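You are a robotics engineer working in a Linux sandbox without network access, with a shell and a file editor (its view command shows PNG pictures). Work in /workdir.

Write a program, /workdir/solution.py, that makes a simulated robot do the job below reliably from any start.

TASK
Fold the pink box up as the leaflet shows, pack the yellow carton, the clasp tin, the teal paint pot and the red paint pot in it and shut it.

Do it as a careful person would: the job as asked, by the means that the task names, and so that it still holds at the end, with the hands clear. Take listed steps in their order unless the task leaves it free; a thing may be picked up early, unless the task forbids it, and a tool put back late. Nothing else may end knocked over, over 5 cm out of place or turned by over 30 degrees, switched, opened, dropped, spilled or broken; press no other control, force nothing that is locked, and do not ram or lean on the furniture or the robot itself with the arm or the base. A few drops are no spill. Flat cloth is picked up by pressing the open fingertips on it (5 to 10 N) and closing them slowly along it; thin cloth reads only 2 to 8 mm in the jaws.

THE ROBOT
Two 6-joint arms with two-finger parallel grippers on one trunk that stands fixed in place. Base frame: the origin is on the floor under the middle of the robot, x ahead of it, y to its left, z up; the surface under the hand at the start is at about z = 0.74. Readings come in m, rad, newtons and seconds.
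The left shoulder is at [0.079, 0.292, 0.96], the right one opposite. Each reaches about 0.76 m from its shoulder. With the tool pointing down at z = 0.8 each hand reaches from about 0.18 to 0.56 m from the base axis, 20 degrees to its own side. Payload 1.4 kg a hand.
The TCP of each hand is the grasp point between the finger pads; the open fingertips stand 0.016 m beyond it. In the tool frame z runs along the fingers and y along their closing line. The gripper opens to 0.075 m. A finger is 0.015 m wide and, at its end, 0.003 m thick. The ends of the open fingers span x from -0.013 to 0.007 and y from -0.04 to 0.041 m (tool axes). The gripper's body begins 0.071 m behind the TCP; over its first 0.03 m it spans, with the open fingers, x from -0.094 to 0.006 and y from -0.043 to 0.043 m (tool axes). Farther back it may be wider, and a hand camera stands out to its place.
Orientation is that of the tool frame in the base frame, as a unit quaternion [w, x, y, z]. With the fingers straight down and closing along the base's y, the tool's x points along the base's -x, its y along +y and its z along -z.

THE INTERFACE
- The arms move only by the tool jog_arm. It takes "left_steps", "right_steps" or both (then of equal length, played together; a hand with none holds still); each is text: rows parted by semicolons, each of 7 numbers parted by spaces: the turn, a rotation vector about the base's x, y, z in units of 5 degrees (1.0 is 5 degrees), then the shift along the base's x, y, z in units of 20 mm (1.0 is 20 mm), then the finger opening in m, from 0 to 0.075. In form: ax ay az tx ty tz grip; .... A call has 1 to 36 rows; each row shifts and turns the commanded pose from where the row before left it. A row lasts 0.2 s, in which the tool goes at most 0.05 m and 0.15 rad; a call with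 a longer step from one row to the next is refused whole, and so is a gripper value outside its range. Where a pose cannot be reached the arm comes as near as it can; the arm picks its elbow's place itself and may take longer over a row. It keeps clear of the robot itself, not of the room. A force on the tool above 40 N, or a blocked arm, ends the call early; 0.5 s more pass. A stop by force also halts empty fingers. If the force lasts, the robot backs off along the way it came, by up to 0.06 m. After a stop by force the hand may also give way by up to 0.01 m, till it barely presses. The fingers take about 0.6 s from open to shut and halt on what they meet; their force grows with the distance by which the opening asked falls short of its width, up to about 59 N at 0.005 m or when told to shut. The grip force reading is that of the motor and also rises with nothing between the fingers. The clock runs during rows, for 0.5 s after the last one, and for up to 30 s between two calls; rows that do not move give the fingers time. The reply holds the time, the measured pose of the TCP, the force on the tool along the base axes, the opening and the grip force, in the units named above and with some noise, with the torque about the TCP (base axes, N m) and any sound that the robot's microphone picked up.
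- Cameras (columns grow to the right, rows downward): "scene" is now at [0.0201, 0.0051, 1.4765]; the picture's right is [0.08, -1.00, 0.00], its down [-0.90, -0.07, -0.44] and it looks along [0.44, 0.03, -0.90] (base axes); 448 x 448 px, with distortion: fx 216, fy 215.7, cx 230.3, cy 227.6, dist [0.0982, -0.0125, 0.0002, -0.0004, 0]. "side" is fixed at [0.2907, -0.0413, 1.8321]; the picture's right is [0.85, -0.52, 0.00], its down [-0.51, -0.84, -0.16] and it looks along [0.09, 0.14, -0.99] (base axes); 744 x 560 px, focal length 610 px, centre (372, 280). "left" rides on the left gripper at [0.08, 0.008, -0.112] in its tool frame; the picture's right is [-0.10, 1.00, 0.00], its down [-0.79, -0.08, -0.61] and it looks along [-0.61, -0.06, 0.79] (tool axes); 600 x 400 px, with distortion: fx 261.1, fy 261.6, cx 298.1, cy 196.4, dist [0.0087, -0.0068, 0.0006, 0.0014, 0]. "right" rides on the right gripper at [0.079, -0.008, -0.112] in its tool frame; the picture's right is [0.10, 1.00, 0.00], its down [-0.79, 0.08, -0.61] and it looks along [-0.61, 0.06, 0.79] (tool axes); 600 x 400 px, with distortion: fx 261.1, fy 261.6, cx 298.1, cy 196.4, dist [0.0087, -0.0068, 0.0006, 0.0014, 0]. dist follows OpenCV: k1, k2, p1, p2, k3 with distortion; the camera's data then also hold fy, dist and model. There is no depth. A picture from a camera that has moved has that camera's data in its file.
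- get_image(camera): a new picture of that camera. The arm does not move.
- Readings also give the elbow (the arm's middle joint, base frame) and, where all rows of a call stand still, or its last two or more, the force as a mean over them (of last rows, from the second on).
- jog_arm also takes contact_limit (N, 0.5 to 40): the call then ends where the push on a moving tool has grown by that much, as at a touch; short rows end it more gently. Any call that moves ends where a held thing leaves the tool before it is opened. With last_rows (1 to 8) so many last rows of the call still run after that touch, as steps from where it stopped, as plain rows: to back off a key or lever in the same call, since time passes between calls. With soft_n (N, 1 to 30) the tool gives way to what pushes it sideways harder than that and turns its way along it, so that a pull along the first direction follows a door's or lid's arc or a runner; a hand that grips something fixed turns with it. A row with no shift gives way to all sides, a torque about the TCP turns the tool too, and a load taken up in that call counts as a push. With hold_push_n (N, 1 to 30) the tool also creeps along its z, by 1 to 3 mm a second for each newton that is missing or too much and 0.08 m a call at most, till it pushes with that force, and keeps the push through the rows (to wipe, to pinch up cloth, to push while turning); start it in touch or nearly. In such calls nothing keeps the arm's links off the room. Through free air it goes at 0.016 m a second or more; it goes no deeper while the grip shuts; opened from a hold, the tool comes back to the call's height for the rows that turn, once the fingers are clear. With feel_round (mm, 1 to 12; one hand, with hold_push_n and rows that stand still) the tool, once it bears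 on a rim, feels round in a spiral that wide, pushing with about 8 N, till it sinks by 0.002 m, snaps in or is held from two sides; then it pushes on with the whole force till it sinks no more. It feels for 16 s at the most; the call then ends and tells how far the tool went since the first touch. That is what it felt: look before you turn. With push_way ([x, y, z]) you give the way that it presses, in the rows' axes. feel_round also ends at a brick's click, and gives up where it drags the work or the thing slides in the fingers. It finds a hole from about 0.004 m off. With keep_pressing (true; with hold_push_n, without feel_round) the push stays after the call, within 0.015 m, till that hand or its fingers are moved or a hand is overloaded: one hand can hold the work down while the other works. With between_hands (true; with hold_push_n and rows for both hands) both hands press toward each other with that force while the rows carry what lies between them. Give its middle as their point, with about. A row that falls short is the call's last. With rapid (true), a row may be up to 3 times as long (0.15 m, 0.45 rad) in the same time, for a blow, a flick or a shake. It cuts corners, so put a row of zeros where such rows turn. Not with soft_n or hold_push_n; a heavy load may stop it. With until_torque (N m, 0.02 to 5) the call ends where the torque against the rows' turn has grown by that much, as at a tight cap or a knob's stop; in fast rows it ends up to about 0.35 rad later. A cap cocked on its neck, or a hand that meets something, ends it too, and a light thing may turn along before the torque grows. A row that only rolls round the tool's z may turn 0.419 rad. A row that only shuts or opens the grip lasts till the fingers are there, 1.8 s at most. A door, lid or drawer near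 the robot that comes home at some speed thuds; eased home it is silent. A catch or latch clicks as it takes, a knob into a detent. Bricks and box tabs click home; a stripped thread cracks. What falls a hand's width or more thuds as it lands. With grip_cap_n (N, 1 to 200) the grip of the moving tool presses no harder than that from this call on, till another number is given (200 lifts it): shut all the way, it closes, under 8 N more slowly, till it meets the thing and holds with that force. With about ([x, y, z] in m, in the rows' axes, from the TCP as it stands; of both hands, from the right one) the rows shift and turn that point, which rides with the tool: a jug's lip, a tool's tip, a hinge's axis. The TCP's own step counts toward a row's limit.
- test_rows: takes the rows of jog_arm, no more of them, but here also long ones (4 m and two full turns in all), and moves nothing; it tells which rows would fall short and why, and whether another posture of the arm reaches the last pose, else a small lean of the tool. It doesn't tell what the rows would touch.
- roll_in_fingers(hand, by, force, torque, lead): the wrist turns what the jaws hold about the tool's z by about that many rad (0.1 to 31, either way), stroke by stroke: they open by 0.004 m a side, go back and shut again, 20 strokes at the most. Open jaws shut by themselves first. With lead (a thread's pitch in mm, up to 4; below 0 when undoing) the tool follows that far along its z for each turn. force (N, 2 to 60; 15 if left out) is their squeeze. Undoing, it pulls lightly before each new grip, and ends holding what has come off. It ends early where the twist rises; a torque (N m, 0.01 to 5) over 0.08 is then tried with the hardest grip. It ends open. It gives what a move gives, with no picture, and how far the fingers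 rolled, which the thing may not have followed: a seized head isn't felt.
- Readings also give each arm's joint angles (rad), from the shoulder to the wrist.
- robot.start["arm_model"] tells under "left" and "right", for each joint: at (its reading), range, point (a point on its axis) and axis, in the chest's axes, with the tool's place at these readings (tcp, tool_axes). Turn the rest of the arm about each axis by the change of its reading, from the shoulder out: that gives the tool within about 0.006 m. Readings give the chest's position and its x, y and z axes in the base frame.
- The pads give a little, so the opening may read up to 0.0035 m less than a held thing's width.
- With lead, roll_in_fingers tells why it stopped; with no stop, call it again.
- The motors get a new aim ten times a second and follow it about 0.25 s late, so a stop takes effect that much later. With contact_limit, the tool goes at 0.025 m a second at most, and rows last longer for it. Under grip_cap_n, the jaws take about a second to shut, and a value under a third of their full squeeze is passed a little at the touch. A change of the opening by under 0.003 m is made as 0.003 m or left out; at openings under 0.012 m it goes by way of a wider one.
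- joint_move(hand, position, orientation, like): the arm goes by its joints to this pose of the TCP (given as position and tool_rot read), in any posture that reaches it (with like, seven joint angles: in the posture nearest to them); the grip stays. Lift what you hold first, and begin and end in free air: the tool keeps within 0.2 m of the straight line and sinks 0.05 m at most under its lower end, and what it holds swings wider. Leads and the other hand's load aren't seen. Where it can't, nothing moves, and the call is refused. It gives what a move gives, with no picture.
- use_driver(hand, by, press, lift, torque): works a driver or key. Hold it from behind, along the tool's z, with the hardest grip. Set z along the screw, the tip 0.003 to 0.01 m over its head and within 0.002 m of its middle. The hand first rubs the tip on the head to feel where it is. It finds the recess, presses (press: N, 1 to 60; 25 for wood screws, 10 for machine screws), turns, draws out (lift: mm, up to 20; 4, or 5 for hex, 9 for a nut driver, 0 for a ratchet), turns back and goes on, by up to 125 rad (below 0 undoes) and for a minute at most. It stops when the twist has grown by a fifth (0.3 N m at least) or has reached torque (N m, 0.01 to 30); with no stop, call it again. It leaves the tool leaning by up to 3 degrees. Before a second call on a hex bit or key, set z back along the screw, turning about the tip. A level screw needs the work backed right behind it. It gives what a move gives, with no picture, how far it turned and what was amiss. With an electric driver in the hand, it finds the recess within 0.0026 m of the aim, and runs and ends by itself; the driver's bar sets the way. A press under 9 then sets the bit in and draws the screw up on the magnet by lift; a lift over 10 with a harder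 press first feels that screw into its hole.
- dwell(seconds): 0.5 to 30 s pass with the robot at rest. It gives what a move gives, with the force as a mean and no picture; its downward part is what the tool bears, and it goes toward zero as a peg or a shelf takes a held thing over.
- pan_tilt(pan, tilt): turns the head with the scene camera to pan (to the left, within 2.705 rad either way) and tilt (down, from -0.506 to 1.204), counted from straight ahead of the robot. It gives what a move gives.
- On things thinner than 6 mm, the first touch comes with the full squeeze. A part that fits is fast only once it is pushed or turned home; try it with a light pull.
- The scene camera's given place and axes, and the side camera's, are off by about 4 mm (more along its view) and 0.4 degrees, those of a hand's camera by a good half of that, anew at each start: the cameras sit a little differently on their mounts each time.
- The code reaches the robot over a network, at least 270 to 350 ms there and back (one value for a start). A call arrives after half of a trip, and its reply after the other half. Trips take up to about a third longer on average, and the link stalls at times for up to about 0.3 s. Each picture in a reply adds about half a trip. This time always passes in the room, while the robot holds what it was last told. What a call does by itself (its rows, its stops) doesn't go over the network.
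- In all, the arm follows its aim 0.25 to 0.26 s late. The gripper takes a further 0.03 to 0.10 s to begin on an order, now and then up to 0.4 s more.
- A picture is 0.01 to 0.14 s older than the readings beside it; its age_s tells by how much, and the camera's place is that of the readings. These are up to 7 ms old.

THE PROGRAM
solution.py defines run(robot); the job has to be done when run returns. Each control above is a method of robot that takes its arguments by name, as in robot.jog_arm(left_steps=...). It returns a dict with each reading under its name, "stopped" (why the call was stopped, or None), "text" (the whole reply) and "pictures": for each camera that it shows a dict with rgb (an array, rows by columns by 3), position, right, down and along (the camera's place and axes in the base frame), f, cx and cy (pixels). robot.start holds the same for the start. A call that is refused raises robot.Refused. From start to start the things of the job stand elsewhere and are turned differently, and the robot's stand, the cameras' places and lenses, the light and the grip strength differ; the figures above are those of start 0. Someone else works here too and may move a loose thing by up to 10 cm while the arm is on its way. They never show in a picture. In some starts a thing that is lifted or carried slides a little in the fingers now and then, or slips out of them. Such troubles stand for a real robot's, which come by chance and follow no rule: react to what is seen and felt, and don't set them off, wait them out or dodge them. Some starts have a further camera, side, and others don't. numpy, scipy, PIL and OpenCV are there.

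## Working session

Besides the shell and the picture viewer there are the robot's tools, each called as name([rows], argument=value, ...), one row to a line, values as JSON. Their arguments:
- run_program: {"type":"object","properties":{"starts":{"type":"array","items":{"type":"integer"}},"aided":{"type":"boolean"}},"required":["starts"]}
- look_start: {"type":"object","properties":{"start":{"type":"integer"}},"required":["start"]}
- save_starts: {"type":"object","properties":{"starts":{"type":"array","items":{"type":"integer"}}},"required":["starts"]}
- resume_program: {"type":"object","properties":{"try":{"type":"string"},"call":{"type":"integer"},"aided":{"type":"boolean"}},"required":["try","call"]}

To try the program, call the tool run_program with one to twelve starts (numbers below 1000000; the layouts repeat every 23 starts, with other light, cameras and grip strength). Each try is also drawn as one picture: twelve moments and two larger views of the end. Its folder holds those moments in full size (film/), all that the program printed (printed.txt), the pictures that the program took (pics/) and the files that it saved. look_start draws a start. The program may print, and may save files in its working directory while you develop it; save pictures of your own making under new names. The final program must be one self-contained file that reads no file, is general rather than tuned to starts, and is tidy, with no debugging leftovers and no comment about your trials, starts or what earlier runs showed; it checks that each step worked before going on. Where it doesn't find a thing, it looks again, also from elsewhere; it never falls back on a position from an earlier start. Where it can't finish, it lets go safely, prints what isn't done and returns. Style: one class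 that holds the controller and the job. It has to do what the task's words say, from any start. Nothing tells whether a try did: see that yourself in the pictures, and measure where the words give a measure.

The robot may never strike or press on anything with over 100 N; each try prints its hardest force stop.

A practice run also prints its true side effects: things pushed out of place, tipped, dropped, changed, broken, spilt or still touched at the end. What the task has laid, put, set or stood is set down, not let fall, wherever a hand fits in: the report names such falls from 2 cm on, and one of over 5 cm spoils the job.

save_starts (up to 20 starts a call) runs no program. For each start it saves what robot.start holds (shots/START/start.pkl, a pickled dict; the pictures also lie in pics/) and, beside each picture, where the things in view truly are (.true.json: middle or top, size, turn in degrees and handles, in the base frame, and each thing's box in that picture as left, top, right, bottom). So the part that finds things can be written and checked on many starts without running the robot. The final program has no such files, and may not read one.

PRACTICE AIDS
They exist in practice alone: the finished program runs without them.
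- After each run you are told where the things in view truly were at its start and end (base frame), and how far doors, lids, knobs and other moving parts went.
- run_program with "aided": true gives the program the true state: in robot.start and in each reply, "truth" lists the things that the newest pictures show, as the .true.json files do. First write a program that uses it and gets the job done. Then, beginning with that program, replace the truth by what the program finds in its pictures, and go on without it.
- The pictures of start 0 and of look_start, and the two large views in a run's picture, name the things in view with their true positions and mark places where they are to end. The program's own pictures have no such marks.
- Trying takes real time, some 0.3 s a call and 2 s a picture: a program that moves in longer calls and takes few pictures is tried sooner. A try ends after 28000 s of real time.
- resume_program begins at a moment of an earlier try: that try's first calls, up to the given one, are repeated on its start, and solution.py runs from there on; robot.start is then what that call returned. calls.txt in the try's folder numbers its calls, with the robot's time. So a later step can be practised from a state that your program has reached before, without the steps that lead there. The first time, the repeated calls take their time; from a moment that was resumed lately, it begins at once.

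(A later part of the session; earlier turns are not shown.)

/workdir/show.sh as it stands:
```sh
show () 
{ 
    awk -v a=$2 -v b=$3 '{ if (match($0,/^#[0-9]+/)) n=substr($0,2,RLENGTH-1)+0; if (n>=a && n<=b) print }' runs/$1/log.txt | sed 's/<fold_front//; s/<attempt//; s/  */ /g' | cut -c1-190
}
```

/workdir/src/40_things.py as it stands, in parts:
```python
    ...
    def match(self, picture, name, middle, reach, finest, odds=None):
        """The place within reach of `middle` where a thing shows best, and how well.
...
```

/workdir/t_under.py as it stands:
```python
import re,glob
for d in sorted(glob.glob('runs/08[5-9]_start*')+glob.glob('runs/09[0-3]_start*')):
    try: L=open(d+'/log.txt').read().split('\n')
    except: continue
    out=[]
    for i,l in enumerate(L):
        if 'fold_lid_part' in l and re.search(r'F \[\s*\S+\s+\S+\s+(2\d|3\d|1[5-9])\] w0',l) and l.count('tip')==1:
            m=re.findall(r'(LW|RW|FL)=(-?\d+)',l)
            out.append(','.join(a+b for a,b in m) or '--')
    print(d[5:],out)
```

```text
truly, at the start (base frame, m): pink box middle [0.491, -0.089, 0.741], turned -29.0 degrees; yellow carton middle [0.289, -0.225, 0.753], turned 3.0 degrees; pink box inside top [0.492, -0.088, 0.743], turned -29.0 degrees; clasp tin middle [0.264, -0.104, 0.751], turned -89.0 degrees; teal paint pot middle [0.383, 0.337, 0.756], turned -53.0 degrees; red paint pot middle [0.405, 0.197, 0.756], turned -18.0 degrees; pink box left front ear middle [0.349, -0.12, 0.741], turned to -0.0 degrees (shut 90.0, open 0.0); pink box inner wall middle [0.419, -0.216, 0.741], turned to 0.0 degrees (shut 90.0, open 0.0); pink box wall top middle [0.432, -0.194, 0.741], turned to -0.0 degrees (shut 90.0, open 0.0); pink box front wall middle [0.445,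 -0.171, 0.741], turned to -0.0 degrees (shut 90.0, open 0.0); pink box left side middle [0.396, -0.036, 0.741], turned to 0.0 degrees (shut 90.0, open 0.0); pink box left back ear middle [0.442, 0.046, 0.741], turned to 0.0 degrees (shut 90.0, open 0.0); pink box left lid wing middle [0.497, 0.121, 0.741], turned to 0.0 degrees (shut 90.0, open 0.0); stepped side panel middle [0.45, 0.432, 0.854], turned -90.0 degrees; pink box right front ear middle [0.538, -0.227, 0.741], turned to -0.0 degrees (shut 90.0, open 0.0); green clay dish middle [0.24, 0.426, 0.751], turned -90.0 degrees
truly, at the end (base frame, m): pink box middle [0.396, 0.06, 0.741], turned 180.0 degrees; yellow carton middle [0.369, 0.04, 0.756], turned 0.0 degrees; pink box inside top [0.396, 0.058, 0.743], turned 180.0 degrees; clasp tin middle [0.438, 0.04, 0.754], turned -164.0 degrees; teal paint pot middle [0.427, 0.093, 0.759], turned -144.0 degrees; red paint pot middle [0.366, 0.092, 0.759], turned -93.0 degrees; green clay dish middle [0.24, 0.426, 0.751], turned -90.0 degrees; stepped side panel middle [0.45, 0.432, 0.854], turned -90.0 degrees; pink box right front ear middle [0.338, 0.129, 0.764], turned to 89.6 degrees (shut 90.0, open 0.0); pink box wall top middle [0.396, 0.128, 0.787], turned to 82.0 degrees (shut 90.0, open 0.0); price tag middle [0.325, 0.47, 0.765], turned -90.0 degrees; pink box front wall middle [0.396, 0.132, 0.764], turned to 89.4 degrees (shut 90.0, open 0.0); pink box inner wall middle [0.396, 0.125, 0.765], turned to 97.0 degrees (shut 90.0, open 0.0); card holder middle [0.325, 0.47, 0.747], turned -90.0 degrees; pink box lid flap middle [0.396, 0.12, 0.764], turned to 85.8 degrees (shut 90.0, open 0.0); pink box right side middle [0.309, 0.06, 0.764],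 turned to 89.5 degrees (shut 90.0, open 0.0)
truly, parts that move: pink box left front ear turns from 90 (shut) to 0 (open) degrees: -0 at the start, -28.8 to 147.7 on the way, 89.6 at the end; pink box inner wall turns from 90 (shut) to 0 (open) degrees: 0 at the start, 0 to 108.3 on the way, 97 at the end; pink box wall top turns from 90 (shut) to 0 (open) degrees: -0 at the start, -0.1 to 98.3 on the way, 82 at the end; pink box front wall turns from 90 (shut) to 0 (open) degrees: -0 at the start, -0 to 90.7 on the way, 89.4 at the end; pink box left side turns from 90 (shut) to 0 (open) degrees: 0 at the start, 0 to 147.1 on the way, 89.8 at the end; pink box left back ear turns from 90 (shut) to 0 (open) degrees: 0 at the start, -28.8 to 163.7 on the way, 89.4 at the end; pink box left lid wing turns from 90 (shut) to 0 (open) degrees: 0 at the start, -0.2 to 172 on the way, 99.9 at the end; pink box right front ear turns from 90 (shut) to 0 (open) degrees: -0 at the start, -29.6 to 151.2 on the way, 89.6 at the end
survey#44 clear_the_way#85 lay_blank#135 fold_sides#186 fold_ears#237 fold_front#284 fold_wings#362 fold_flap#392 pack_all#471 close#499 t981

start 151: the program ran to its end; ended at 921 s after 462 calls; force stops 0; side effects: none; picture: runs/096_start151/film.png
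truly, at the start (base frame, m): pink box middle [0.47, 0.037, 0.741], turned -124.0 degrees; yellow carton middle [0.498, -0.249, 0.753], turned -66.0 degrees; pink box inside top [0.471, 0.036, 0.743], turned -124.0 degrees; clasp tin middle [0.342, -0.253, 0.751], turned -171.0 degrees; teal paint pot middle [0.502, 0.291, 0.756], turned 9.0 degrees; red paint pot middle [0.559, 0.239, 0.756], turned 113.0 degrees; pink clay dish middle [0.34, 0.514, 0.751], turned -90.0 degrees; green cat key ring middle [0.33, 0.637, 0.773], turned -90.0 degrees; price tag middle [0.425, 0.47, 0.765], turned -90.0 degrees; blue bear key ring middle [0.39, 0.637, 0.773], turned -90.0 degrees; green clay dish middle [0.34, 0.426, 0.751], turned -90.0 degrees; card holder middle [0.425, 0.47, 0.747], turned -90.0 degrees; pink box right side middle [0.409, -0.054, 0.741], turned to 0.0 degrees (shut 90.0, open 0.0); pink box right back ear middle [0.486, -0.106, 0.741], turned to 0.0 degrees (shut 90.0, open 0.0); stepped side panel middle [0.55, 0.508, 0.854], turned -90.0 degrees; pink box right front ear middle [0.328, 0.001, 0.741], turned to -0.0 degrees (shut 90.0, open 0.0)
truly, at the end (base frame, m): pink box middle [0.396, 0.067, 0.741], turned -180.0 degrees; yellow carton middle [0.37, 0.049, 0.756], turned 1.0 degrees; pink box inside top [0.396, 0.065, 0.743], turned -180.0 degrees; clasp tin middle [0.441, 0.048, 0.754], turned 98.0 degrees; teal paint pot middle [0.425, 0.098, 0.759], turned -80.0 degrees; red paint pot middle [0.365, 0.097, 0.759], turned 24.0 degrees; pink box right front ear middle [0.337, 0.135, 0.764], turned to 89.6 degrees (shut 90.0, open 0.0); pink box wall top middle [0.395, 0.136, 0.787], turned to 81.2 degrees (shut 90.0, open 0.0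); green clay dish middle [0.34, 0.426, 0.751], turned -90.0 degrees; pink box front wall middle [0.395, 0.139, 0.764], turned to 89.4 degrees (shut 90.0, open 0.0); pink box inner wall middle [0.395, 0.132, 0.765], turned to 97.8 degrees (shut 90.0, open 0.0); pink box lid flap middle [0.395, 0.128, 0.762], turned to 86.1 degrees (shut 90.0, open 0.0); pink box right side middle [0.309, 0.066, 0.764], turned to 89.5 degrees (shut 90.0, open 0.0); pink box right lid wing middle [0.317, 0.062, 0.767], turned to 100.5 degrees (shut 90.0, open 0.0); pink box lid middle [0.396, 0.061, 0.784], turned to 93.9 degrees (shut 90.0, open 0.0); pink box left front ear middle [0.453, 0.136, 0.764], turned to 89.6 degrees (shut 90.0, open 0.0)
truly, parts that move: pink box right side turns from 90 (shut) to 0 (open) degrees: 0 at the start, 0 to 146.7 on the way, 89.5 at the end; pink box right back ear turns from 90 (shut) to 0 (open) degrees: 0 at the start, -27.9 to 163.6 on the way, 89.5 at the end; pink box right front ear turns from 90 (shut) to 0 (open) degrees: -0 at the start, -27.9 to 147.8 on the way, 89.6 at the end; pink box inner wall turns from 90 (shut) to 0 (open) degrees: 0 at the start, 0 to 108.5 on the way, 97.8 at the end; pink box wall top turns from 90 (shut) to 0 (open) degrees: -0 at the start, -0 to 98.3 on the way, 81.2 at the end; pink box left front ear turns from 90 (shut) to 0 (open) degrees: -0 at the start, -27.6 to 151.9 on the way, 89.6 at the end; pink box front wall turns from 90 (shut) to 0 (open) degrees: -0 at the start, -0 to 90.8 on the way, 89.4 at the end; pink box back wall turns from 90 (shut) to 0 (open) degrees: -0 at the start, -0 to 90.6 on the way, 88.7 at the end
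survey#45 clear_the_way#87 lay_blank#102 fold_sides#151 fold_ears#198 fold_front#242 fold_wings#316 fold_flap#347 pack_all#427 close#454 t920

start 152: the program ran to its end; ended at 894 s after 468 calls; force stops 0; side effects: none; picture: runs/096_start152/film.png
truly, at the start (base frame, m): pink box middle [0.336, -0.003, 0.741], turned -89.0 degrees; yellow carton middle [0.476, -0.227, 0.753], turned 140.0 degrees; pink box inside top [0.338, -0.003, 0.743], turned -89.0 degrees; clasp tin middle [0.259, -0.213, 0.751], turned -5.0 degrees; teal paint pot middle [0.408, 0.18, 0.756], turned -179.0 degrees; red paint pot middle [0.369, 0.237, 0.756], turned -120.0 degrees; pink box left side middle [0.335, 0.106, 0.741], turned to 0.0 degrees (shut 90.0, open 0.0); pink box right side middle [0.338, -0.112, 0.741], turned to 0.0 degrees (shut 90.0, open 0.0); pink box left front ear middle [0.238, 0.105, 0.741], turned to -0.0 degrees (shut 90.0, open 0.0); pink box left back ear middle [0.428, 0.108, 0.741], turned to 0.0 degrees (shut 90.0, open 0.0); pink box right back ear middle [0.432, -0.11, 0.741], turned to 0.0 degrees (shut 90.0, open 0.0); pink box right front ear middle [0.241, -0.113, 0.741], turned to -0.0 degrees (shut 90.0, open 0.0); pink box front wall middle [0.242, -0.004, 0.741], turned to -0.0 degrees (shut 90.0, open 0.0); pink box back wall middle [0.431, -0.001, 0.741], turned to -0.0 degrees (shut 90.0, open 0.0); pink box wall top middle [0.216, -0.005, 0.741], turned to -0.0 degrees (shut 90.0, open 0.0); pink box inner wall middle [0.191, -0.005, 0.741], turned to 0.0 degrees (shut 90.0, open 0.0)
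truly, at the end (base frame, m): pink box middle [0.402, 0.033, 0.741], turned -179.0 degrees; yellow carton middle [0.374, 0.015, 0.756], turned -179.0 degrees; pink box inside top [0.402, 0.031, 0.743], turned -179.0 degrees; clasp tin middle [0.445, 0.014, 0.754], turned -95.0 degrees; teal paint pot middle [0.433, 0.064, 0.759], turned 107.0 degrees; red paint pot middle [0.37, 0.064, 0.759], turned 166.0 degrees; green clay dish middle [0.24, 0.376, 0.751], turned -90.0 degrees; stepped side panel middle [0.45, 0.382, 0.854], turned -90.0 degrees; price tag middle [0.325, 0.42, 0.765], turned -90.0 degrees; card holder middle [0.325, 0.42, 0.747], turned -90.0 degrees; stepped side panel middle [0.45, 0.458, 0.854], turned -90.0 degrees; pink clay dish middle [0.24, 0.464, 0.751], turned -90.0 degrees; pink box right front ear middle [0.343, 0.101, 0.764], turned to 89.6 degrees (shut 90.0, open 0.0); pink box wall top middle [0.401, 0.102, 0.787], turned to 81.5 degrees (shut 90.0, open 0.0); pink box front wall middle [0.401, 0.105, 0.764], turned to 89.4 degrees (shut 90.0, open 0.0); pink box inner wall middle [0.401, 0.098, 0.765], turned to 97.7 degrees (shut 90.0, open 0.0)
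truly, parts that move: pink box left side turns from 90 (shut) to 0 (open) degrees: 0 at the start, 0 to 147.1 on the way, 89.8 at the end; pink box right side turns from 90 (shut) to 0 (open) degrees: 0 at the start, 0 to 147.9 on the way, 89.3 at the end; pink box left front ear turns from 90 (shut) to 0 (open) degrees: -0 at the start, -28.7 to 151.1 on the way, 89.6 at the end; pink box left back ear turns from 90 (shut) to 0 (open) degrees: 0 at the start, -28.6 to 163.7 on the way, 89.6 at the end; pink box right back ear turns from 90 (shut) to 0 (open) degrees: 0 at the start, -32.6 to 165.2 on the way, 89.6 at the end; pink box right front ear turns from 90 (shut) to 0 (open) degrees: -0 at the start, -32.6 to 147.6 on the way, 89.6 at the end; pink box front wall turns from 90 (shut) to 0 (open) degrees: -0 at the start, -0 to 90.7 on the way, 89.4 at the end; pink box back wall turns from 90 (shut) to 0 (open) degrees: -0 at the start, -0 to 90.6 on the way, 89.9 at the end
survey#51 clear_the_way#95 lay_blank#104 fold_sides#155 fold_ears#204 fold_front#251 fold_wings#328 fold_flap#356 pack_all#433 close#460 t894
```

```bash
cd /workdir; cat > t_slack.py <<'EOF'
import re,glob,sys,collections
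w=collections.defaultdict(list)
for d in sorted(glob.glob('runs/%s_start*'%sys.argv[1])):
    for l in open(d+'/log.txt'):
        m=re.match(r'#(\d+) t\d+ (\S+).*?SLACK(\w)=(\S+)',l)
        if m and not m[2].startswith('settle'): w[m[2],m[3]].append((float(m[4]),d[9:],m[1]))
for k,v in sorted(w.items(),key=lambda kv:min(kv[1])): print(k,len(v),sorted(v)[:3])
EOF
python t_slack.py 096; for r in runs/096_start*; do echo "$r $(grep -E 'LOOK.*(BW|LW|RW|FL) ' $r/log.txt | sed -E 's/.*\] (BW|LW|RW|FL)/\1/' | uniq | tr '\n' ' ' | cut -c1-220)"; done; grep -h "TROUBLE" runs/096*/log.txt; python - <<'EOF'
import re
s=open('/workdir/t_under.py').read().replace("glob.glob('runs/08[5-9]_start*')+glob.glob('runs/09[0-3]_start*')","glob.glob('runs/096_start*')")
exec(s)
EOF
```

```text
('travel<glance<look', 'r') 57 [(-0.19, 'start146', '469'), (-0.19, 'start146', '470'), (-0.17, 'start144', '538')]
('release<withdraw', 'r') 18 [(-0.19, 'start146', '478'), (-0.18, 'start144', '546'), (-0.17, 'start152', '466')]
('travel<park<calibrate', 'l') 4 [(-0.16, 'start138', '27'), (-0.16, 'start92', '41'), (-0.04, 'start147', '22')]
('travel<park<withdraw', 'r') 12 [(-0.14, 'start146', '480'), (-0.13, 'start144', '548'), (-0.13, 'start148', '529')]
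('travel<roll_front<fold_front', 'r') 8 [(-0.04, 'start152', '219'), (-0.04, 'start152', '220'), (0.0, 'start144', '222')]
('release<withdraw', 'l') 12 [(-0.04, 'start92', '505'), (-0.01, 'start138', '486'), (0.02, 'start147', '491')]
('roll_front<fold_front<attempt', 'r') 37 [(-0.03, 'start152', '222'), (-0.01, 'start152', '223'), (0.01, 'start144', '225')]
('latch<fold_front<attempt', 'r') 26 [(-0.03, 'start152', '248'), (-0.03, 'start152', '249'), (-0.02, 'start152', '238')]
('let_go<latch<fold_front', 'r') 6 [(-0.03, 'start152', '250'), (0.04, 'start144', '253'), (0.05, 'start146', '232')]
('move', 'r') 5 [(-0.02, 'start152', '238'), (0.05, 'start144', '240'), (0.06, 'start146', '225')]
('travel<calibrate<survey', 'l') 4 [(-0.01, 'start92', '38'), (-0.0, 'start138', '25'), (0.08, 'start147', '20')]
('travel<park<look', 'l') 6 [(0.01, 'start147', '353'), (0.04, 'start149', '354'), (0.1, 'start149', '218')]
('travel<park<calibrate', 'r') 3 [(0.05, 'start146', '39'), (0.07, 'start152', '43'), (0.08, 'start145', '41')]
('travel<park<withdraw', 'l') 3 [(0.05, 'start92', '509'), (0.11, 'start151', '461'), (0.12, 'start138', '490')]
('bring<put<pack', 'r') 2 [(0.07, 'start148', '418'), (0.12, 'start145', '460')]
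('travel<park<grasp_side', 'r') 1 [(0.09, 'start152', '252')]
('travel<park<overview', 'l') 4 [(0.09, 'start92', '1'), (0.11, 'start144', '1'), (0.11, 'start145', '1')]
('travel<glance<fold_front', 'r') 2 [(0.1, 'start145', '250'), (0.11, 'start146', '203')]
('release<fold_flap<attempt', 'l') 1 [(0.1, 'start147', '352')]
('release<put<pack', 'r') 1 [(0.1, 'start148', '426')]
('travel<calibrate<survey', 'r') 1 [(0.12, 'start148', '44')]
runs/096_start138 BW 17/17 LW 102/100 RW 104/99 BW 15/15 FL 56/54 BW 85/88 LID 94/95 BW 84/88 LID 94/95 
runs/096_start143 BW 17/17 LW 101/100 RW 102/100 BW 14/14 FL 60/57 BW 86/90 LID 93/92 
runs/096_start144 BW 17/17 BW 16/17 LW 57/51 LW 56/51 LW 103/100 RW 102/100 BW 13/14 FL 59/56 BW 84/87 LID 95/94 
runs/096_start145 BW 18/17 BW 17/17 LW 101/100 RW 53/52 RW 103/100 BW 14/14 FL 55/52 BW 85/88 LID 94/94 
runs/096_start146 BW 18/17 BW 17/17 LW 104/99 RW 102/100 BW 14/14 FL 57/53 FL 59/53 BW 87/90 LID 92/93 
runs/096_start147 BW 17/17 BW 16/16 LW 102/100 RW 102/100 BW 15/15 FL 59/55 BW 83/87 LID 95/95 BW 83/87 LID 96/95 
runs/096_start148 BW 14/14 BW 14/13 LW 101/99 RW 102/99 BW 10/11 FL 59/55 BW 84/88 LID 95/94 
runs/096_start149 BW 17/17 BW 16/17 LW 102/100 RW 103/100 BW 14/14 FL 59/55 BW 83/87 LID 95/94 
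runs/096_start150 BW 16/16 LW 103/100 RW 102/100 BW 14/14 FL 57/54 BW 84/88 LID 94/94 BW 83/88 LID 94/94 
runs/096_start151 BW 17/17 LW 102/100 RW 103/101 BW 14/14 FL 57/54 BW 84/89 LID 94/94 
runs/096_start152 BW 17/17 BW 16/17 LW 102/100 RW 103/100 BW 13/14 FL 57/54 FL 58/54 BW 88/90 LID 92/92 BW 88/90 LID 93/92 
runs/096_start92 BW 17/17 LW 103/99 RW 103/100 BW 14/14 FL 58/55 FL 59/55 BW 84/88 LID 94/94 
096_start138 ['LW16', 'RW18', 'FL24']
096_start143 ['LW15', 'RW15', 'FL29']
096_start144 ['LW19', '--', 'RW24', 'FL25']
096_start145 ['LW20', 'RW17', '--', 'FL16']
096_start146 ['LW15', 'RW22', 'FL21']
096_start147 ['LW11', 'RW16', 'FL24']
096_start148 ['LW14', 'RW13', 'FL27']
096_start149 ['LW13', 'RW24', 'FL27']
096_start150 ['LW15', 'RW21', 'FL22']
096_start151 ['LW15', 'RW25', 'FL27']
096_start152 ['LW16', 'RW22', 'FL24']
096_start92 ['LW12', 'RW18', 'FL27']
```

```bash
cd /workdir; . ./show.sh; grep -n "LOOK.*LW\|LOOK.*BW" runs/096_start144/log.txt | cut -c1-40 | head; show 096_start144 283 312 | grep -v "park" | cut -c1-160; grep -n "LOOK.*[LR]W" runs/096_start145/log.txt | cut -c1-40 | head;  show 096_start145 340 366 | grep -v "park" | cut -c1-160
```

```text
254:   LOOK #270 share 0.89 [418.  -33.2
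255:   LOOK #270 share 0.89 [418.  -33.2
269:   LOOK #284 share 0.97 [349.5 -35.5
300:   LOOK #315 share 0.96 [351.5 -36.3
301:   LOOK #315 share 0.96 [351.7 -36.3
330:   LOOK #344 share 0.96 [353.  -36.1
331:   LOOK #344 share 0.96 [353.  -36.1
376:   LOOK #388 share 0.89 [ 396.8   28
527:   LOOK #539 share 0.83 [ 401.3   39
528:   LOOK #539 share 0.83 [ 401.2   39
#283 t533 travel<glance<look SLACKr=0.11 r tip [ -5. 38.2 136.3] err [ 1.9 -1.2 0.2] F [ 4 -6 -1] w0 | 346 -37 1 y-90 t0
 LOOK #284 share 0.97 [349.5 -35.5 -89.8] err [3.5 1.5 0.2] BW 16/17
#286 t541 travel<fold_lid_part<repeat l tip [-125. 182.4 29.3] err [-2.9 -0.8 -1.1] F [-1 0 2] w70 r tip [ -8.4 176.1 55.1] err [3.6 3.3 2.8] F [0 0 2] w0 | 346
#287 t542 settle<fold_lid_part<repeat l tip [-121.4 182.9 30.1] err [ 0.6 -0.1 -0.3] F [-1 -3 2] w70 r tip [-11.1 171.8 50.2] err [ 0.9 -1.1 -2.1] F [0 2 1] w0 
#288 t543 settle<fold_lid_part<repeat r tip [-12.5 172.7 52.2] err [-0.4 -0.2 -0.2] F [ 1 -3 0] w0 | 346 -37 1 y-90 t0
#289 t544 fold_lid_part<repeat<fold_wings l tip [-79.8 184.2 29.6] err [ 1.8 1.3 -0.8] F [-2 -5 2] w70 | 346 -37 1 y-90 t0
#290 t547 fold_lid_part<repeat<fold_wings r tip [-11.2 179.7 -1.1] err [ 0.7 -5.2 -3.5] F [ 1 -3 23] w0 BW=15 LW=19 | 349 -39 20 y-90 t15
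#291 t548 fold_lid_part<repeat<fold_wings l tip [-81.6 185.8 29.1] err [ 1. 2.7 -1.3] F [ 0 6 -7] w70 | 349 -39 20 y-90 t15
#292 t550 fold_lid_part<repeat<fold_wings l tip [-82.6 185.6 32.1] err [ 0.8 2.6 -2. ] F [ 0 6 -7] w61 LW=28 | 349 -39 20 y-90 t15
#293 t552 fold_lid_part<repeat<fold_wings l tip [-83. 185.3 32.9] err [ 1.2 2.3 -2.6] F [-1 2 -6] w49 LW=39 | 349 -39 20 y-90 t15
#294 t553 fold_lid_part<repeat<fold_wings l tip [-83.2 185. 32.9] err [ 0.5 2. -2.7] F [-2 6 -5] w35 LW=49 | 349 -39 20 y-90 t15
#295 t554 fold_lid_part<repeat<fold_wings l tip [-83. 184.7 30.4] err [-2.2 1.6 -5.1] F [-7 1 -4] w27 LW=54 | 349 -39 20 y-90 t15
#296 t555 fold_lid_part<repeat<fold_wings l tip [-80.6 184.2 28.8] err [-6.4 1.1 -7.8] F [-10 -1 -2] w27 LW=56 | 349 -39 20 y-90 t15
#297 t557 settle<fold_lid_part<repeat l tip [-79.1 184.5 30.8] err [-5. 1.4 -5.8] F [-7 -3 -4] w27 LW=62 | 349 -39 20 y-90 t15
#298 t558 settle<fold_lid_part<repeat l tip [-76.3 184.3 33.1] err [-2.4 1.1 -3.7] F [-6 -2 -7] w27 LW=72 | 349 -39 20 y-90 t15
#299 t559 settle<fold_lid_part<repeat l tip [-72.9 182.6 38. ] err [ 0.7 -0.4 1. ] F [-4 6 -7] w27 LW=85 | 349 -39 20 y-90 t15
#300 t560 fold_lid_part<repeat<fold_wings l tip [-57.8 179.4 44.9] err [ 7.9 -3.3 6.9] F [-4 0 0] w26 LW=114 | 349 -39 20 y-90 t15
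#301 t561 fold_lid_part<repeat<fold_wings l tip [-49.7 178.3 45. ] err [ 8.3 -4.3 8.3] F [-5 -4 2] w26 LW=125 | 349 -39 20 y-90 t15
#302 t562 settle<fold_lid_part<repeat l tip [-48.3 175.6 44.3] err [ 9.6 -6.9 7.6] F [-2 -5 2] w26 LW=63 | 349 -39 20 y-90 t15
#303 t563 settle<fold_lid_part<repeat l tip [-53.2 177.3 39.7] err [ 4.9 -5.2 3.2] F [-2 -4 2] w26 | 349 -39 20 y-90 t15
#304 t564 settle<fold_lid_part<repeat l tip [-56.2 180.5 36.5] err [ 2.1 -2.3 0.1] F [-1 -5 2] w26 | 349 -39 20 y-90 t15
#305 t566 fold_lid_part<repeat<fold_wings l tip [-50.8 179.3 30.2] err [ 0.5 -3.6 -2.5] F [ 1 3 -1] w26 | 349 -39 20 y-90 t15
#306 t567 fold_lid_part<repeat<fold_wings l tip [-51. 178.6 18.2] err [-4.6 -4.2 -8. ] F [-2 -3 3] w26 LW=57 | 349 -39 20 y-90 t15
#307 t568 fold_lid_part<repeat<fold_wings l tip [-49.2 178.4 11.9] err [-6.2 -4.3 -6.9] F [-6 -6 12] w26 LW=52 | 349 -39 20 y-90 t15
#308 t569 fold_lid_part<repeat<fold_wings l tip [-49.8 178.2 10.6] err [-8.1 -4.4 -4.6] F [-8 -3 19] w26 | 349 -39 20 y-90 t15
#309 t572 fold_lid_part<repeat<fold_wings l tip [-50. 176.7 8. ] err [-8.5 -6. -7.3] F [-8 -2 24] w25 | 349 -39 20 y-90 t15
#310 t575 fold_lid_part<repeat<fold_wings l tip [-84.8 186. 36.4] err [-3.4 2.8 -2.2] F [ 2 5 -3] w26 | 349 -39 20 y-90 t15
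#311 t577 fold_lid_part<repeat<fold_wings r tip [-15. 176.5 43.8] err [-2.9 -0.5 0.6] F [ 0 1 -2] w0 | 349 -39 20 y-90 t15
#312 t578 let_go<fold_lid_part<repeat l tip [-84.5 185.6 96.5] err [-3.1 2.4 -2.2] F [ 1 0 -4] w26 r tip [-15.6 178.1 105.8] err [-3.5 1.1 2.5] F [ 0 3 -2] w0 |
319:   LOOK #335 share 0.96 [359.2  37.4
320:   LOOK #335 share 0.96 [359.1  37.5
351:   LOOK #366 share 0.94 [363.3  37.2
352:   LOOK #366 share 0.94 [363.4  37.2
377:   LOOK #391 share 0.94 [363.6  37.6
378:   LOOK #391 share 0.94 [363.7  37.7
#340 t639 fold_lid_part<repeat<fold_wings l tip [ 6.2 180.9 -6.7] err [-5.8 -3.6 -8.8] F [-3 -6 26] w0 RW=17 | 364 41 19 y-88 t14
#341 t640 fold_lid_part<repeat<fold_wings r tip [ 81.9 185. 31. ] err [-0.5 2. 0.6] F [ 3 5 -5] w70 RW=20 | 364 41 19 y-88 t14
#342 t642 fold_lid_part<repeat<fold_wings r tip [ 83.6 185.2 31.1] err [ 0.2 2.1 -3. ] F [ 2 0 -7] w62 RW=24 | 364 41 19 y-88 t14
#343 t643 fold_lid_part<repeat<fold_wings r tip [ 84.6 184.8 32.5] err [ 0.3 1.8 -2.9] F [ 1 4 -6] w48 RW=36 | 364 41 19 y-88 t14
#344 t644 fold_lid_part<repeat<fold_wings r tip [ 83.1 184.7 33.8] err [-0.6 1.6 -1.8] F [ 6 -2 -3] w35 RW=49 | 364 41 19 y-88 t14
#345 t646 fold_lid_part<repeat<fold_wings r tip [ 83.2 184.1 31.3] err [ 2.5 1. -4.2] F [ 9 -2 0] w27 RW=55 | 364 41 19 y-88 t14
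#346 t647 fold_lid_part<repeat<fold_wings r tip [ 79.7 184.2 28.6] err [ 5.5 1.1 -8. ] F [8 1 1] w27 RW=57 | 364 41 19 y-88 t14
#347 t648 settle<fold_lid_part<repeat r tip [ 78.8 184.2 29.5] err [ 4.7 1. -7.1] F [ 7 3 -3] w27 | 364 41 19 y-88 t14
#348 t649 settle<fold_lid_part<repeat r tip [ 77.1 184.5 31.8] err [ 3.2 1.3 -5. ] F [ 5 5 -7] w27 RW=65 | 364 41 19 y-88 t14
#349 t650 settle<fold_lid_part<repeat r tip [ 72.7 183. 37.4] err [-0.9 -0.1 0.4] F [ 4 8 -8] w27 RW=83 | 364 41 19 y-88 t14
#350 t651 fold_lid_part<repeat<fold_wings r tip [ 55.6 180.6 46.7] err [-10. -2.1 8.7] F [4 0 1] w27 RW=116 | 364 41 19 y-88 t14
#351 t652 fold_lid_part<repeat<fold_wings r tip [ 40.9 176. 50.1] err [-16.5 -6.3 13.1] F [-1 0 0] w26 RW=58 | 364 41 19 y-88 t14
#352 t653 settle<fold_lid_part<repeat r tip [ 47.1 175.5 44.1] err [-10.6 -6.8 7.3] F [0 3 0] w26 | 364 41 19 y-88 t14
#353 t654 settle<fold_lid_part<repeat r tip [ 53.2 175.2 38.6] err [-4.8 -7.2 2.1] F [-1 3 -1] w26 | 364 41 19 y-88 t14
#354 t656 settle<fold_lid_part<repeat r tip [ 55.2 179.2 37.8] err [-3.1 -3.5 1.4] F [-1 5 -1] w26 | 364 41 19 y-88 t14
#355 t657 fold_lid_part<repeat<fold_wings r tip [ 50.8 179.5 33.1] err [-0.4 -3.3 0.4] F [0 1 1] w26 | 364 41 19 y-88 t14
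#356 t658 fold_lid_part<repeat<fold_wings r tip [ 50.7 177.5 20.5] err [ 4.3 -5.2 -5.6] F [ 3 -5 2] w26 | 364 41 19 y-88 t14
#357 t659 fold_lid_part<repeat<fold_wings r tip [ 50. 176.5 13.6] err [ 6.9 -6.2 -5. ] F [ 3 -6 7] w26 RW=52 | 364 41 19 y-88 t14
#358 t661 fold_lid_part<repeat<fold_wings r tip [ 49.8 176.8 11.9] err [ 8.1 -5.9 -3.2] F [ 6 -7 12] w26 | 364 41 19 y-88 t14
#359 t664 fold_lid_part<repeat<fold_wings r tip [ 51.1 176. 9. ] err [ 9.3 -6.6 -6.1] F [ 5 -3 20] w26 | 364 41 19 y-88 t14
#360 t666 fold_lid_part<repeat<fold_wings r tip [ 85.7 187.6 42.3] err [4.3 4.4 3.7] F [ 0 0 -1] w26 | 364 41 19 y-88 t14
#361 t668 fold_lid_part<repeat<fold_wings l tip [ 9.3 178.7 40.4] err [-2.7 2.4 -4.7] F [ 2 4 -2] w0 | 363 41 16 y-88 t12
#362 t670 let_go<fold_lid_part<repeat l tip [ 9.9 176.2 100.8] err [-2.1 -0. -4.2] F [ 0 1 -2] w0 r tip [ 87.4 187. 101.9] err [6. 3.9 3.3] F [-1 3 -4] w26 | 36
#364 t676 travel<glance<look r tip [-10.1 33.3 165.7] err [-0.7 -4. -1.1] F [ 5 -4 -2] w0 | 362 41 1 y-88 t0
#365 t677 travel<glance<look r tip [ -7.8 36.7 164.1] err [ 1.4 -0.6 -2.6] F [-8 7 2] w0 | 362 41 1 y-88 t0
 LOOK #366 share 0.94 [363.3 37.2 -88. ] err [ 1.3 -3.8 -0. ] RW 53/52
 LOOK #366 share 0.94 [363.4 37.2 -88. ] err [ 1.4 -3.8 -0. ] RW 53/52
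```

```bash
cd /workdir; cat > t_wing.py <<'EOF'
import re,glob,sys
for d in sorted(sum((glob.glob('runs/%s_start*'%a) for a in sys.argv[1:]),[])):
    L=open(d+'/log.txt').read().split('\n')
    seq=None
    for l in L:
        if ' travel<fold_lid_part' in l:
            if seq: print(d[5:],' '.join(seq))
            seq=[]; cur='?'; k=0; on=False
        elif seq is not None and 'fold_lid_part' in l:
            m=re.findall(r'(?:LW|RW|FL)=(-?\d+)',l)
            if m: cur=m[0]
            e=re.search(r'err \[\s*(\S+)\s+(\S+)\s+(\S+?)\s*\]',l)
            if re.search(r'\] w0',l) and not on and 'settle' not in l: on=True; seq.append(cur); continue
            if on and len(seq)<11: seq.append(('s' if 'settle' in l else '')+'%s(%.0f,%.0f)'%(cur,float(e[1]),float(e[3])))
    if seq: print(d[5:],' '.join(seq))
EOF
python t_wing.py 096 | awk '{c[$1]++; print}' | cut -c1-150 | head -40; python t_wing.py 093 | cut -c1-150 | head -30
```

```text
096_start138 16 16(-2,-3) 30(-2,-1) 44(-1,-0) 54(-1,-1) 67(-2,-2) 86(-2,-1) 102(-2,-2) 120(-1,-2) 140(-2,-5) 158(-3,-5)
096_start138 18 18(2,-2) 29(2,-2) 42(0,-1) 53(1,-1) 61(3,-3) 85(2,-2) 101(3,-3) 123(2,-4) s123(1,-3) 137(4,-4)
096_start138 24 29(0,-0) 42(-0,0) 52(-0,-1) 62(-0,-2) 77(-0,-2) 92(-0,-3) 108(-1,-4) 54(0,-1) 54(1,-4) 54(1,-2)
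096_start143 15 15(-4,-2) 28(-2,-2) 42(-2,-1) 53(-2,-1) 66(-3,-2) 85(-1,-1) 98(-3,-2) 119(-1,-4) s119(-1,-2) 134(-2,-4)
096_start143 15 16(4,-2) 26(3,-3) 38(3,-3) s46(0,-0) 59(-0,-0) 79(-2,0) 95(-2,-0) 113(-4,-0) 127(-3,-2) s127(-2,-1)
096_start143 29 35(0,-0) 47(0,0) 57(-0,-1) 70(0,-2) 83(0,-2) 96(0,-2) 114(1,-3) 57(-1,-1) 57(2,-1) 57(3,0)
096_start144 19 19(1,-1) 28(1,-2) 39(1,-3) 49(0,-3) 54(-2,-5) 56(-6,-8) s62(-5,-6) s72(-2,-4) s85(1,1) 114(8,7)
096_start144 ? ?(2,-0) ?(1,-3) ?(2,-2) 76(8,4) 89(7,3) 101(6,2) s99(4,2) s93(1,1) 101(-1,-0) 113(-5,-5)
096_start144 24 24(2,-2) 36(1,-1) 48(0,-1) 54(2,-4) 64(5,-5) 87(4,-4) s90(3,-4) s102(-1,0) 122(-7,5) 133(-5,2)
096_start144 25 29(-0,-1) 40(-0,-0) 51(-0,-1) 64(-0,-2) 81(-0,-2) 98(0,-3) 112(1,-2) 56(1,-3) 56(3,-3) 56(-0,-1)
096_start145 20 23(-1,-2) 36(0,-1) 48(1,-1) 59(-0,-2) 75(-1,-2) 94(0,-2) 114(1,-3) 126(-1,-5) s126(1,-2) 140(-1,-3)
096_start145 17 20(-0,1) 24(0,-3) 36(0,-3) 49(-1,-2) 55(2,-4) 57(6,-8) s57(5,-7) s65(3,-5) s83(-1,0) 116(-10,9)
096_start145 ? ?(3,-1) ?(3,-3) ?(3,-2) 67(-3,3) 82(-3,3) 95(-2,2) 106(-0,0) 122(0,-2) 140(2,-4) 160(3,-5)
096_start145 16 20(-1,0) 33(-1,1) 47(-1,3) 59(-1,2) 73(-1,2) 90(-1,2) 104(-1,1) 52(-0,2) 52(2,-5) 52(-0,-6)
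096_start146 15 15(-4,-4) 25(-4,-4) 38(-3,-4) s47(0,0) 60(0,-0) 78(2,0) 94(2,-0) 112(3,1) 127(4,-0) 140(2,-2)
096_start146 22 22(1,-1) 36(-1,0) 48(-1,0) 60(0,-1) 71(2,-2) 85(3,-2) 101(4,-2) 122(2,-3) 138(4,-4) 158(4,-5)
096_start146 21 27(0,0) 38(0,1) 48(0,0) 59(0,-1) 75(0,-0) 91(0,-1) 106(1,-2) 53(-0,-3) 53(1,-2) 53(-0,-3)
096_start147 11 11(-2,-3) 19(-3,-5) 28(-4,-5) s34(-2,-2) 49(-0,-0) 63(-1,-0) 88(3,1) 102(2,0) 119(2,-0) 136(2,-2)
096_start147 16 18(3,-2) 29(2,-2) 42(2,-1) 52(2,-1) 63(3,-3) 87(1,-2) 102(2,-3) 118(3,-4) s122(1,-3) 139(1,-4)
096_start147 24 29(-2,-2) 40(-2,-2) 50(-2,-2) 65(-2,-3) 79(-2,-3) 92(-2,-4) s94(-1,-3) 111(2,-1) 55(0,-1) 55(2,-5)
096_start148 14 14(-1,-3) 23(-2,-4) 34(-2,-4) s41(0,-0) 53(0,0) 70(1,1) 86(2,2) 100(2,0) 115(2,0) 131(2,-1)
096_start148 13 14(-0,1) 23(0,-1) 35(0,-0) 44(1,-1) 59(1,-0) 72(1,-0) 93(-0,0) 110(-0,0) 128(-0,-1) 147(-1,-1)
096_start148 27 32(1,2) 41(1,1) 51(1,0) 65(1,-0) 77(1,-0) 93(1,-0) 110(1,-1) 55(-0,0) 55(1,-4) 55(0,-3)
096_start149 13 14(-2,-2) 24(-2,-2) 34(-3,-3) s42(-0,1) 54(-0,1) 72(0,2) 88(2,2) 103(2,1) 119(2,-1) 138(2,-2)
096_start149 24 24(1,-2) 40(-1,-0) 50(-1,-1) 57(1,-4) 64(4,-5) 86(4,-4) s89(2,-4) s104(-3,3) 120(-6,5) 130(-5,4)
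096_start149 27 32(1,1) 43(1,1) 54(0,0) 65(0,-1) 80(1,-1) 95(0,-1) 110(0,-0) 55(0,0) 55(3,-2) 55(2,-3)
096_start150 15 16(-2,0) 26(-2,-1) 37(-2,-1) 49(-2,0) 62(-2,0) 82(-1,0) 101(0,-0) 117(-0,-1) 134(-2,-2) 155(-1,-4)
096_start150 21 21(2,-2) 35(0,-1) 48(-1,-0) 58(1,-2) 68(3,-2) 89(2,-2) 106(2,-3) 123(2,-3) 140(4,-5) 161(4,-6)
096_start150 22 28(1,1) 39(1,0) 52(1,0) 65(1,-1) 77(0,-1) 93(0,-1) 110(1,-1) 54(-0,-1) 54(1,-4) 54(1,-5)
096_start151 15 15(-2,-2) 28(-2,-2) 41(-1,-1) 53(-1,-1) 62(-3,-2) 86(-0,0) 102(-0,-1) 118(-0,-2) 136(-2,-4) 154(-2,-4)
096_start151 25 29(2,0) 39(1,-0) 49(0,-2) 59(2,-3) 67(5,-4) 92(3,-4) s94(2,-3) 114(1,-1) 128(0,-1) 142(2,-3)
096_start151 27 31(-1,1) 43(-1,1) 55(-1,0) 66(-1,-0) 78(-1,-0) 94(-1,-1) 108(-1,-1) 54(-2,-0) 54(1,-2) 54(1,-2)
096_start152 16 16(-1,-2) 27(-2,-3) 39(-1,-2) 50(-1,-2) 64(-2,-3) 81(-2,-3) 102(-1,-3) 121(-1,-5) s121(-1,-4) 134(-4,-4)
096_start152 22 24(0,-2) 35(-0,-1) 47(-1,-1) 58(1,-2) 66(3,-4) 88(2,-3) 107(2,-4) 125(2,-4) s127(0,-2) 141(2,-3)
096_start152 24 29(-0,0) 40(-0,1) 51(-0,-0) 65(-0,-0) 77(-0,-1) 92(-0,-1) 108(-0,-1) 54(-0,-0) 54(1,-3) 54(1,-2)
096_start92 12 12(-0,-3) 21(-1,-5) 32(-2,-4) s38(0,-1) 50(1,-1) 66(1,-0) 85(2,0) 101(2,-0) 115(1,-1) 132(1,-2)
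096_start92 18 19(4,-2) 32(3,-1) 45(2,-0) 55(3,-1) 67(4,-2) 89(2,-1) 105(2,-2) 120(3,-3) s122(2,-3) 138(3,-4)
096_start92 27 30(-1,0) 42(-1,1) 54(-2,0) 66(-2,-0) 80(-2,-1) 94(-2,-1) 109(-2,-2) 55(-2,-1) 55(1,-1) 55(1,-0)
093_start122 12 12(-4,-3) 22(-5,-4) 33(-5,-4) s43(-1,0) 58(-0,1) 75(1,1) 94(3,1) 109(3,0) 123(2,-1) 140(2,-3)
093_start122 10 10(4,-1) 15(5,-4) 26(6,-4) s33(3,-1) 51(-0,1) 72(-2,2) 90(-3,3) s90(-3,3) 103(-2,1) 120(-2,-0)
093_start122 15 15(1,-2) 27(1,-2) 41(2,-2) 55(2,-1) 70(2,-1) 88(2,-2) 103(2,-3) 51(-0,-1) 51(-1,-1) 51(2,-1)
093_start133 13 13(-3,-2) 18(-4,-4) 29(-5,-4) s43(0,1) 58(1,2) 76(2,2) 94(3,2) 110(4,3) 124(4,2) s124(4,2)
093_start133 13 13(4,-3) 20(5,-5) 30(5,-4) s41(0,0) 61(-2,2) 82(-4,2) 94(-2,1) 114(-4,0) 126(-2,-1) 140(-0,-3)
093_start133 20 23(1,-1) 35(1,-1) 48(2,-0) 63(1,1) 79(0,1) 94(0,1) 108(0,0) 54(-0,1) 54(1,-1) 54(-0,-0)
093_start136 10 10(-5,-2) 18(-5,-4) 26(-6,-6) s34(-4,-1) 56(0,2) 75(2,2) 92(2,2) 107(3,1) 122(3,-1) 134(1,-1)
093_start136 13 13(5,-3) 22(5,-5) 34(5,-4) s47(-1,1) 62(-1,1) 79(-1,1) 96(-2,1) 115(-4,2) 128(-4,-0) 143(-2,-2)
093_start136 17 17(0,-2) 26(0,-3) 38(1,-4) s48(0,1) 61(0,1) 76(0,1) 93(0,1) 108(1,0) 54(-0,-1) 54(1,2)
093_start137 11 11(-3,-1) 18(-4,-3) 30(-4,-3) s34(-3,-1) 52(-0,1) 66(0,2) 85(2,2) 100(2,1) 117(4,2) 132(3,0)
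093_start137 14 14(6,-3) 21(6,-4) 34(6,-4) s48(-0,1) 63(-1,1) 86(-4,2) 98(-3,1) 115(-5,2) 127(-4,-0) s127(-4,-0)
093_start137 19 24(-0,-1) 35(-0,-2) 46(-0,-2) 60(-0,-2) 78(-0,-1) 94(-0,-2) 109(-0,-3) 55(1,-2) 55(3,-2) 55(2,-2)
093_start138 11 11(-6,-0) 19(-7,-2) 33(-6,-1) s47(0,3) 63(1,4) 83(3,4) 98(4,4) s98(4,4) s96(2,1) 104(-0,-0)
093_start138 14 14(3,-2) 21(4,-3) 34(4,-2) s43(0,1) 56(0,1) 77(-2,2) 95(-3,1) 114(-5,2) 125(-3,0) 141(-2,-2)
093_start138 20 20(-0,-1) 34(-0,-0) 46(-0,-0) 60(-0,0) 76(-1,0) 92(-1,-0) 106(-1,-1) 53(-0,0) 53(1,-1) 53(0,-2)
093_start139 12 12(-4,-2) 21(-4,-2) 30(-5,-4) s36(-3,-2) 52(-1,0) 71(1,1) 93(3,2) 107(2,0) 125(4,-0) 140(2,-2)
093_start139 12 12(4,-2) 21(4,-2) 30(5,-4) s40(1,1) 59(-1,2) 76(-2,2) 91(-2,2) 106(-2,0) 124(-3,-1) 138(-1,-2)
093_start139 ? ?(-0,7) ?(1,8) ?(2,9) s?(-0,7) s?(2,1) ?(1,-0) ?(0,-1) ?(0,-3) ?(-0,-4) ?(1,-8)
093_start139 15 15(0,-1) 26(0,-2) 39(0,-1) 50(0,-1) 67(0,-1) 84(0,-0) 99(0,-0) 49(-0,0) 49(3,-2) 49(1,-3)
093_start140 11 11(-4,-2) 17(-4,-5) 24(-6,-8) s30(-4,-3) s48(3,4) s48(4,3) 64(3,2) 80(4,3) 98(5,2) s95(3,2)
093_start140 12 12(5,-3) 20(6,-4) 31(6,-3) s43(1,1) 57(1,2) 76(-1,2) 95(-2,2) 112(-3,1) 124(-1,-1) 142(-1,-3)
093_start140 14 16(1,-2) 26(1,-4) 39(1,-3) s47(1,1) 61(1,1) 81(1,0) 97(1,-0) 111(1,-1) 56(1,-2) 56(1,-4)
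093_start141 13 13(-4,-2) 21(-4,-4) 31(-5,-4) s37(-2,-2) 52(-1,-1) 72(1,0) 92(2,0) 108(3,-1) 122(2,-1) 138(1,-3)
093_start141 16 19(4,2) 25(5,-1) 36(5,-0) s46(0,3) 61(-0,2) 80(-2,3) 92(-1,2) 111(-3,2) 125(-2,0) 138(-1,-1)
093_start141 21 25(-1,0) 37(-0,0) 49(-0,-0) 61(-0,-1) 76(-0,0) 90(-0,-1) 104(0,-2) 52(-1,1) 52(2,-4) 52(1,-3)
093_start142 9 9(-4,-2) 18(-4,-3) 25(-6,-4) s28(-4,-3) s43(2,2) 60(4,3) 78(5,3) 94(5,2) s94(4,2) s94(3,3)
093_start142 11 11(4,-3) 18(5,-5) 29(5,-5) s38(2,-1) 52(1,-0) 70(-0,0) 90(-1,1) 109(-4,1) 124(-4,0) 137(-2,-1)
093_start142 15 15(0,-2) 27(1,-3) 42(0,-2) 54(0,-2) 69(0,-2) 88(0,-2) 104(0,-3) 52(1,-3) 52(2,-2) 52(1,-1)
093_start72 10 10(-6,-2) 19(-6,-3) 30(-7,-3) s49(1,3) 66(3,4) 86(5,4) 96(4,3) s96(4,3) s96(3,2) 107(2,1)
093_start72 10 10(4,-3) 15(5,-7) 24(7,-7) s38(2,-0) 61(-2,2) 79(-3,4) 94(-4,3) s94(-3,2) s94(-2,2) 101(0,1)
```

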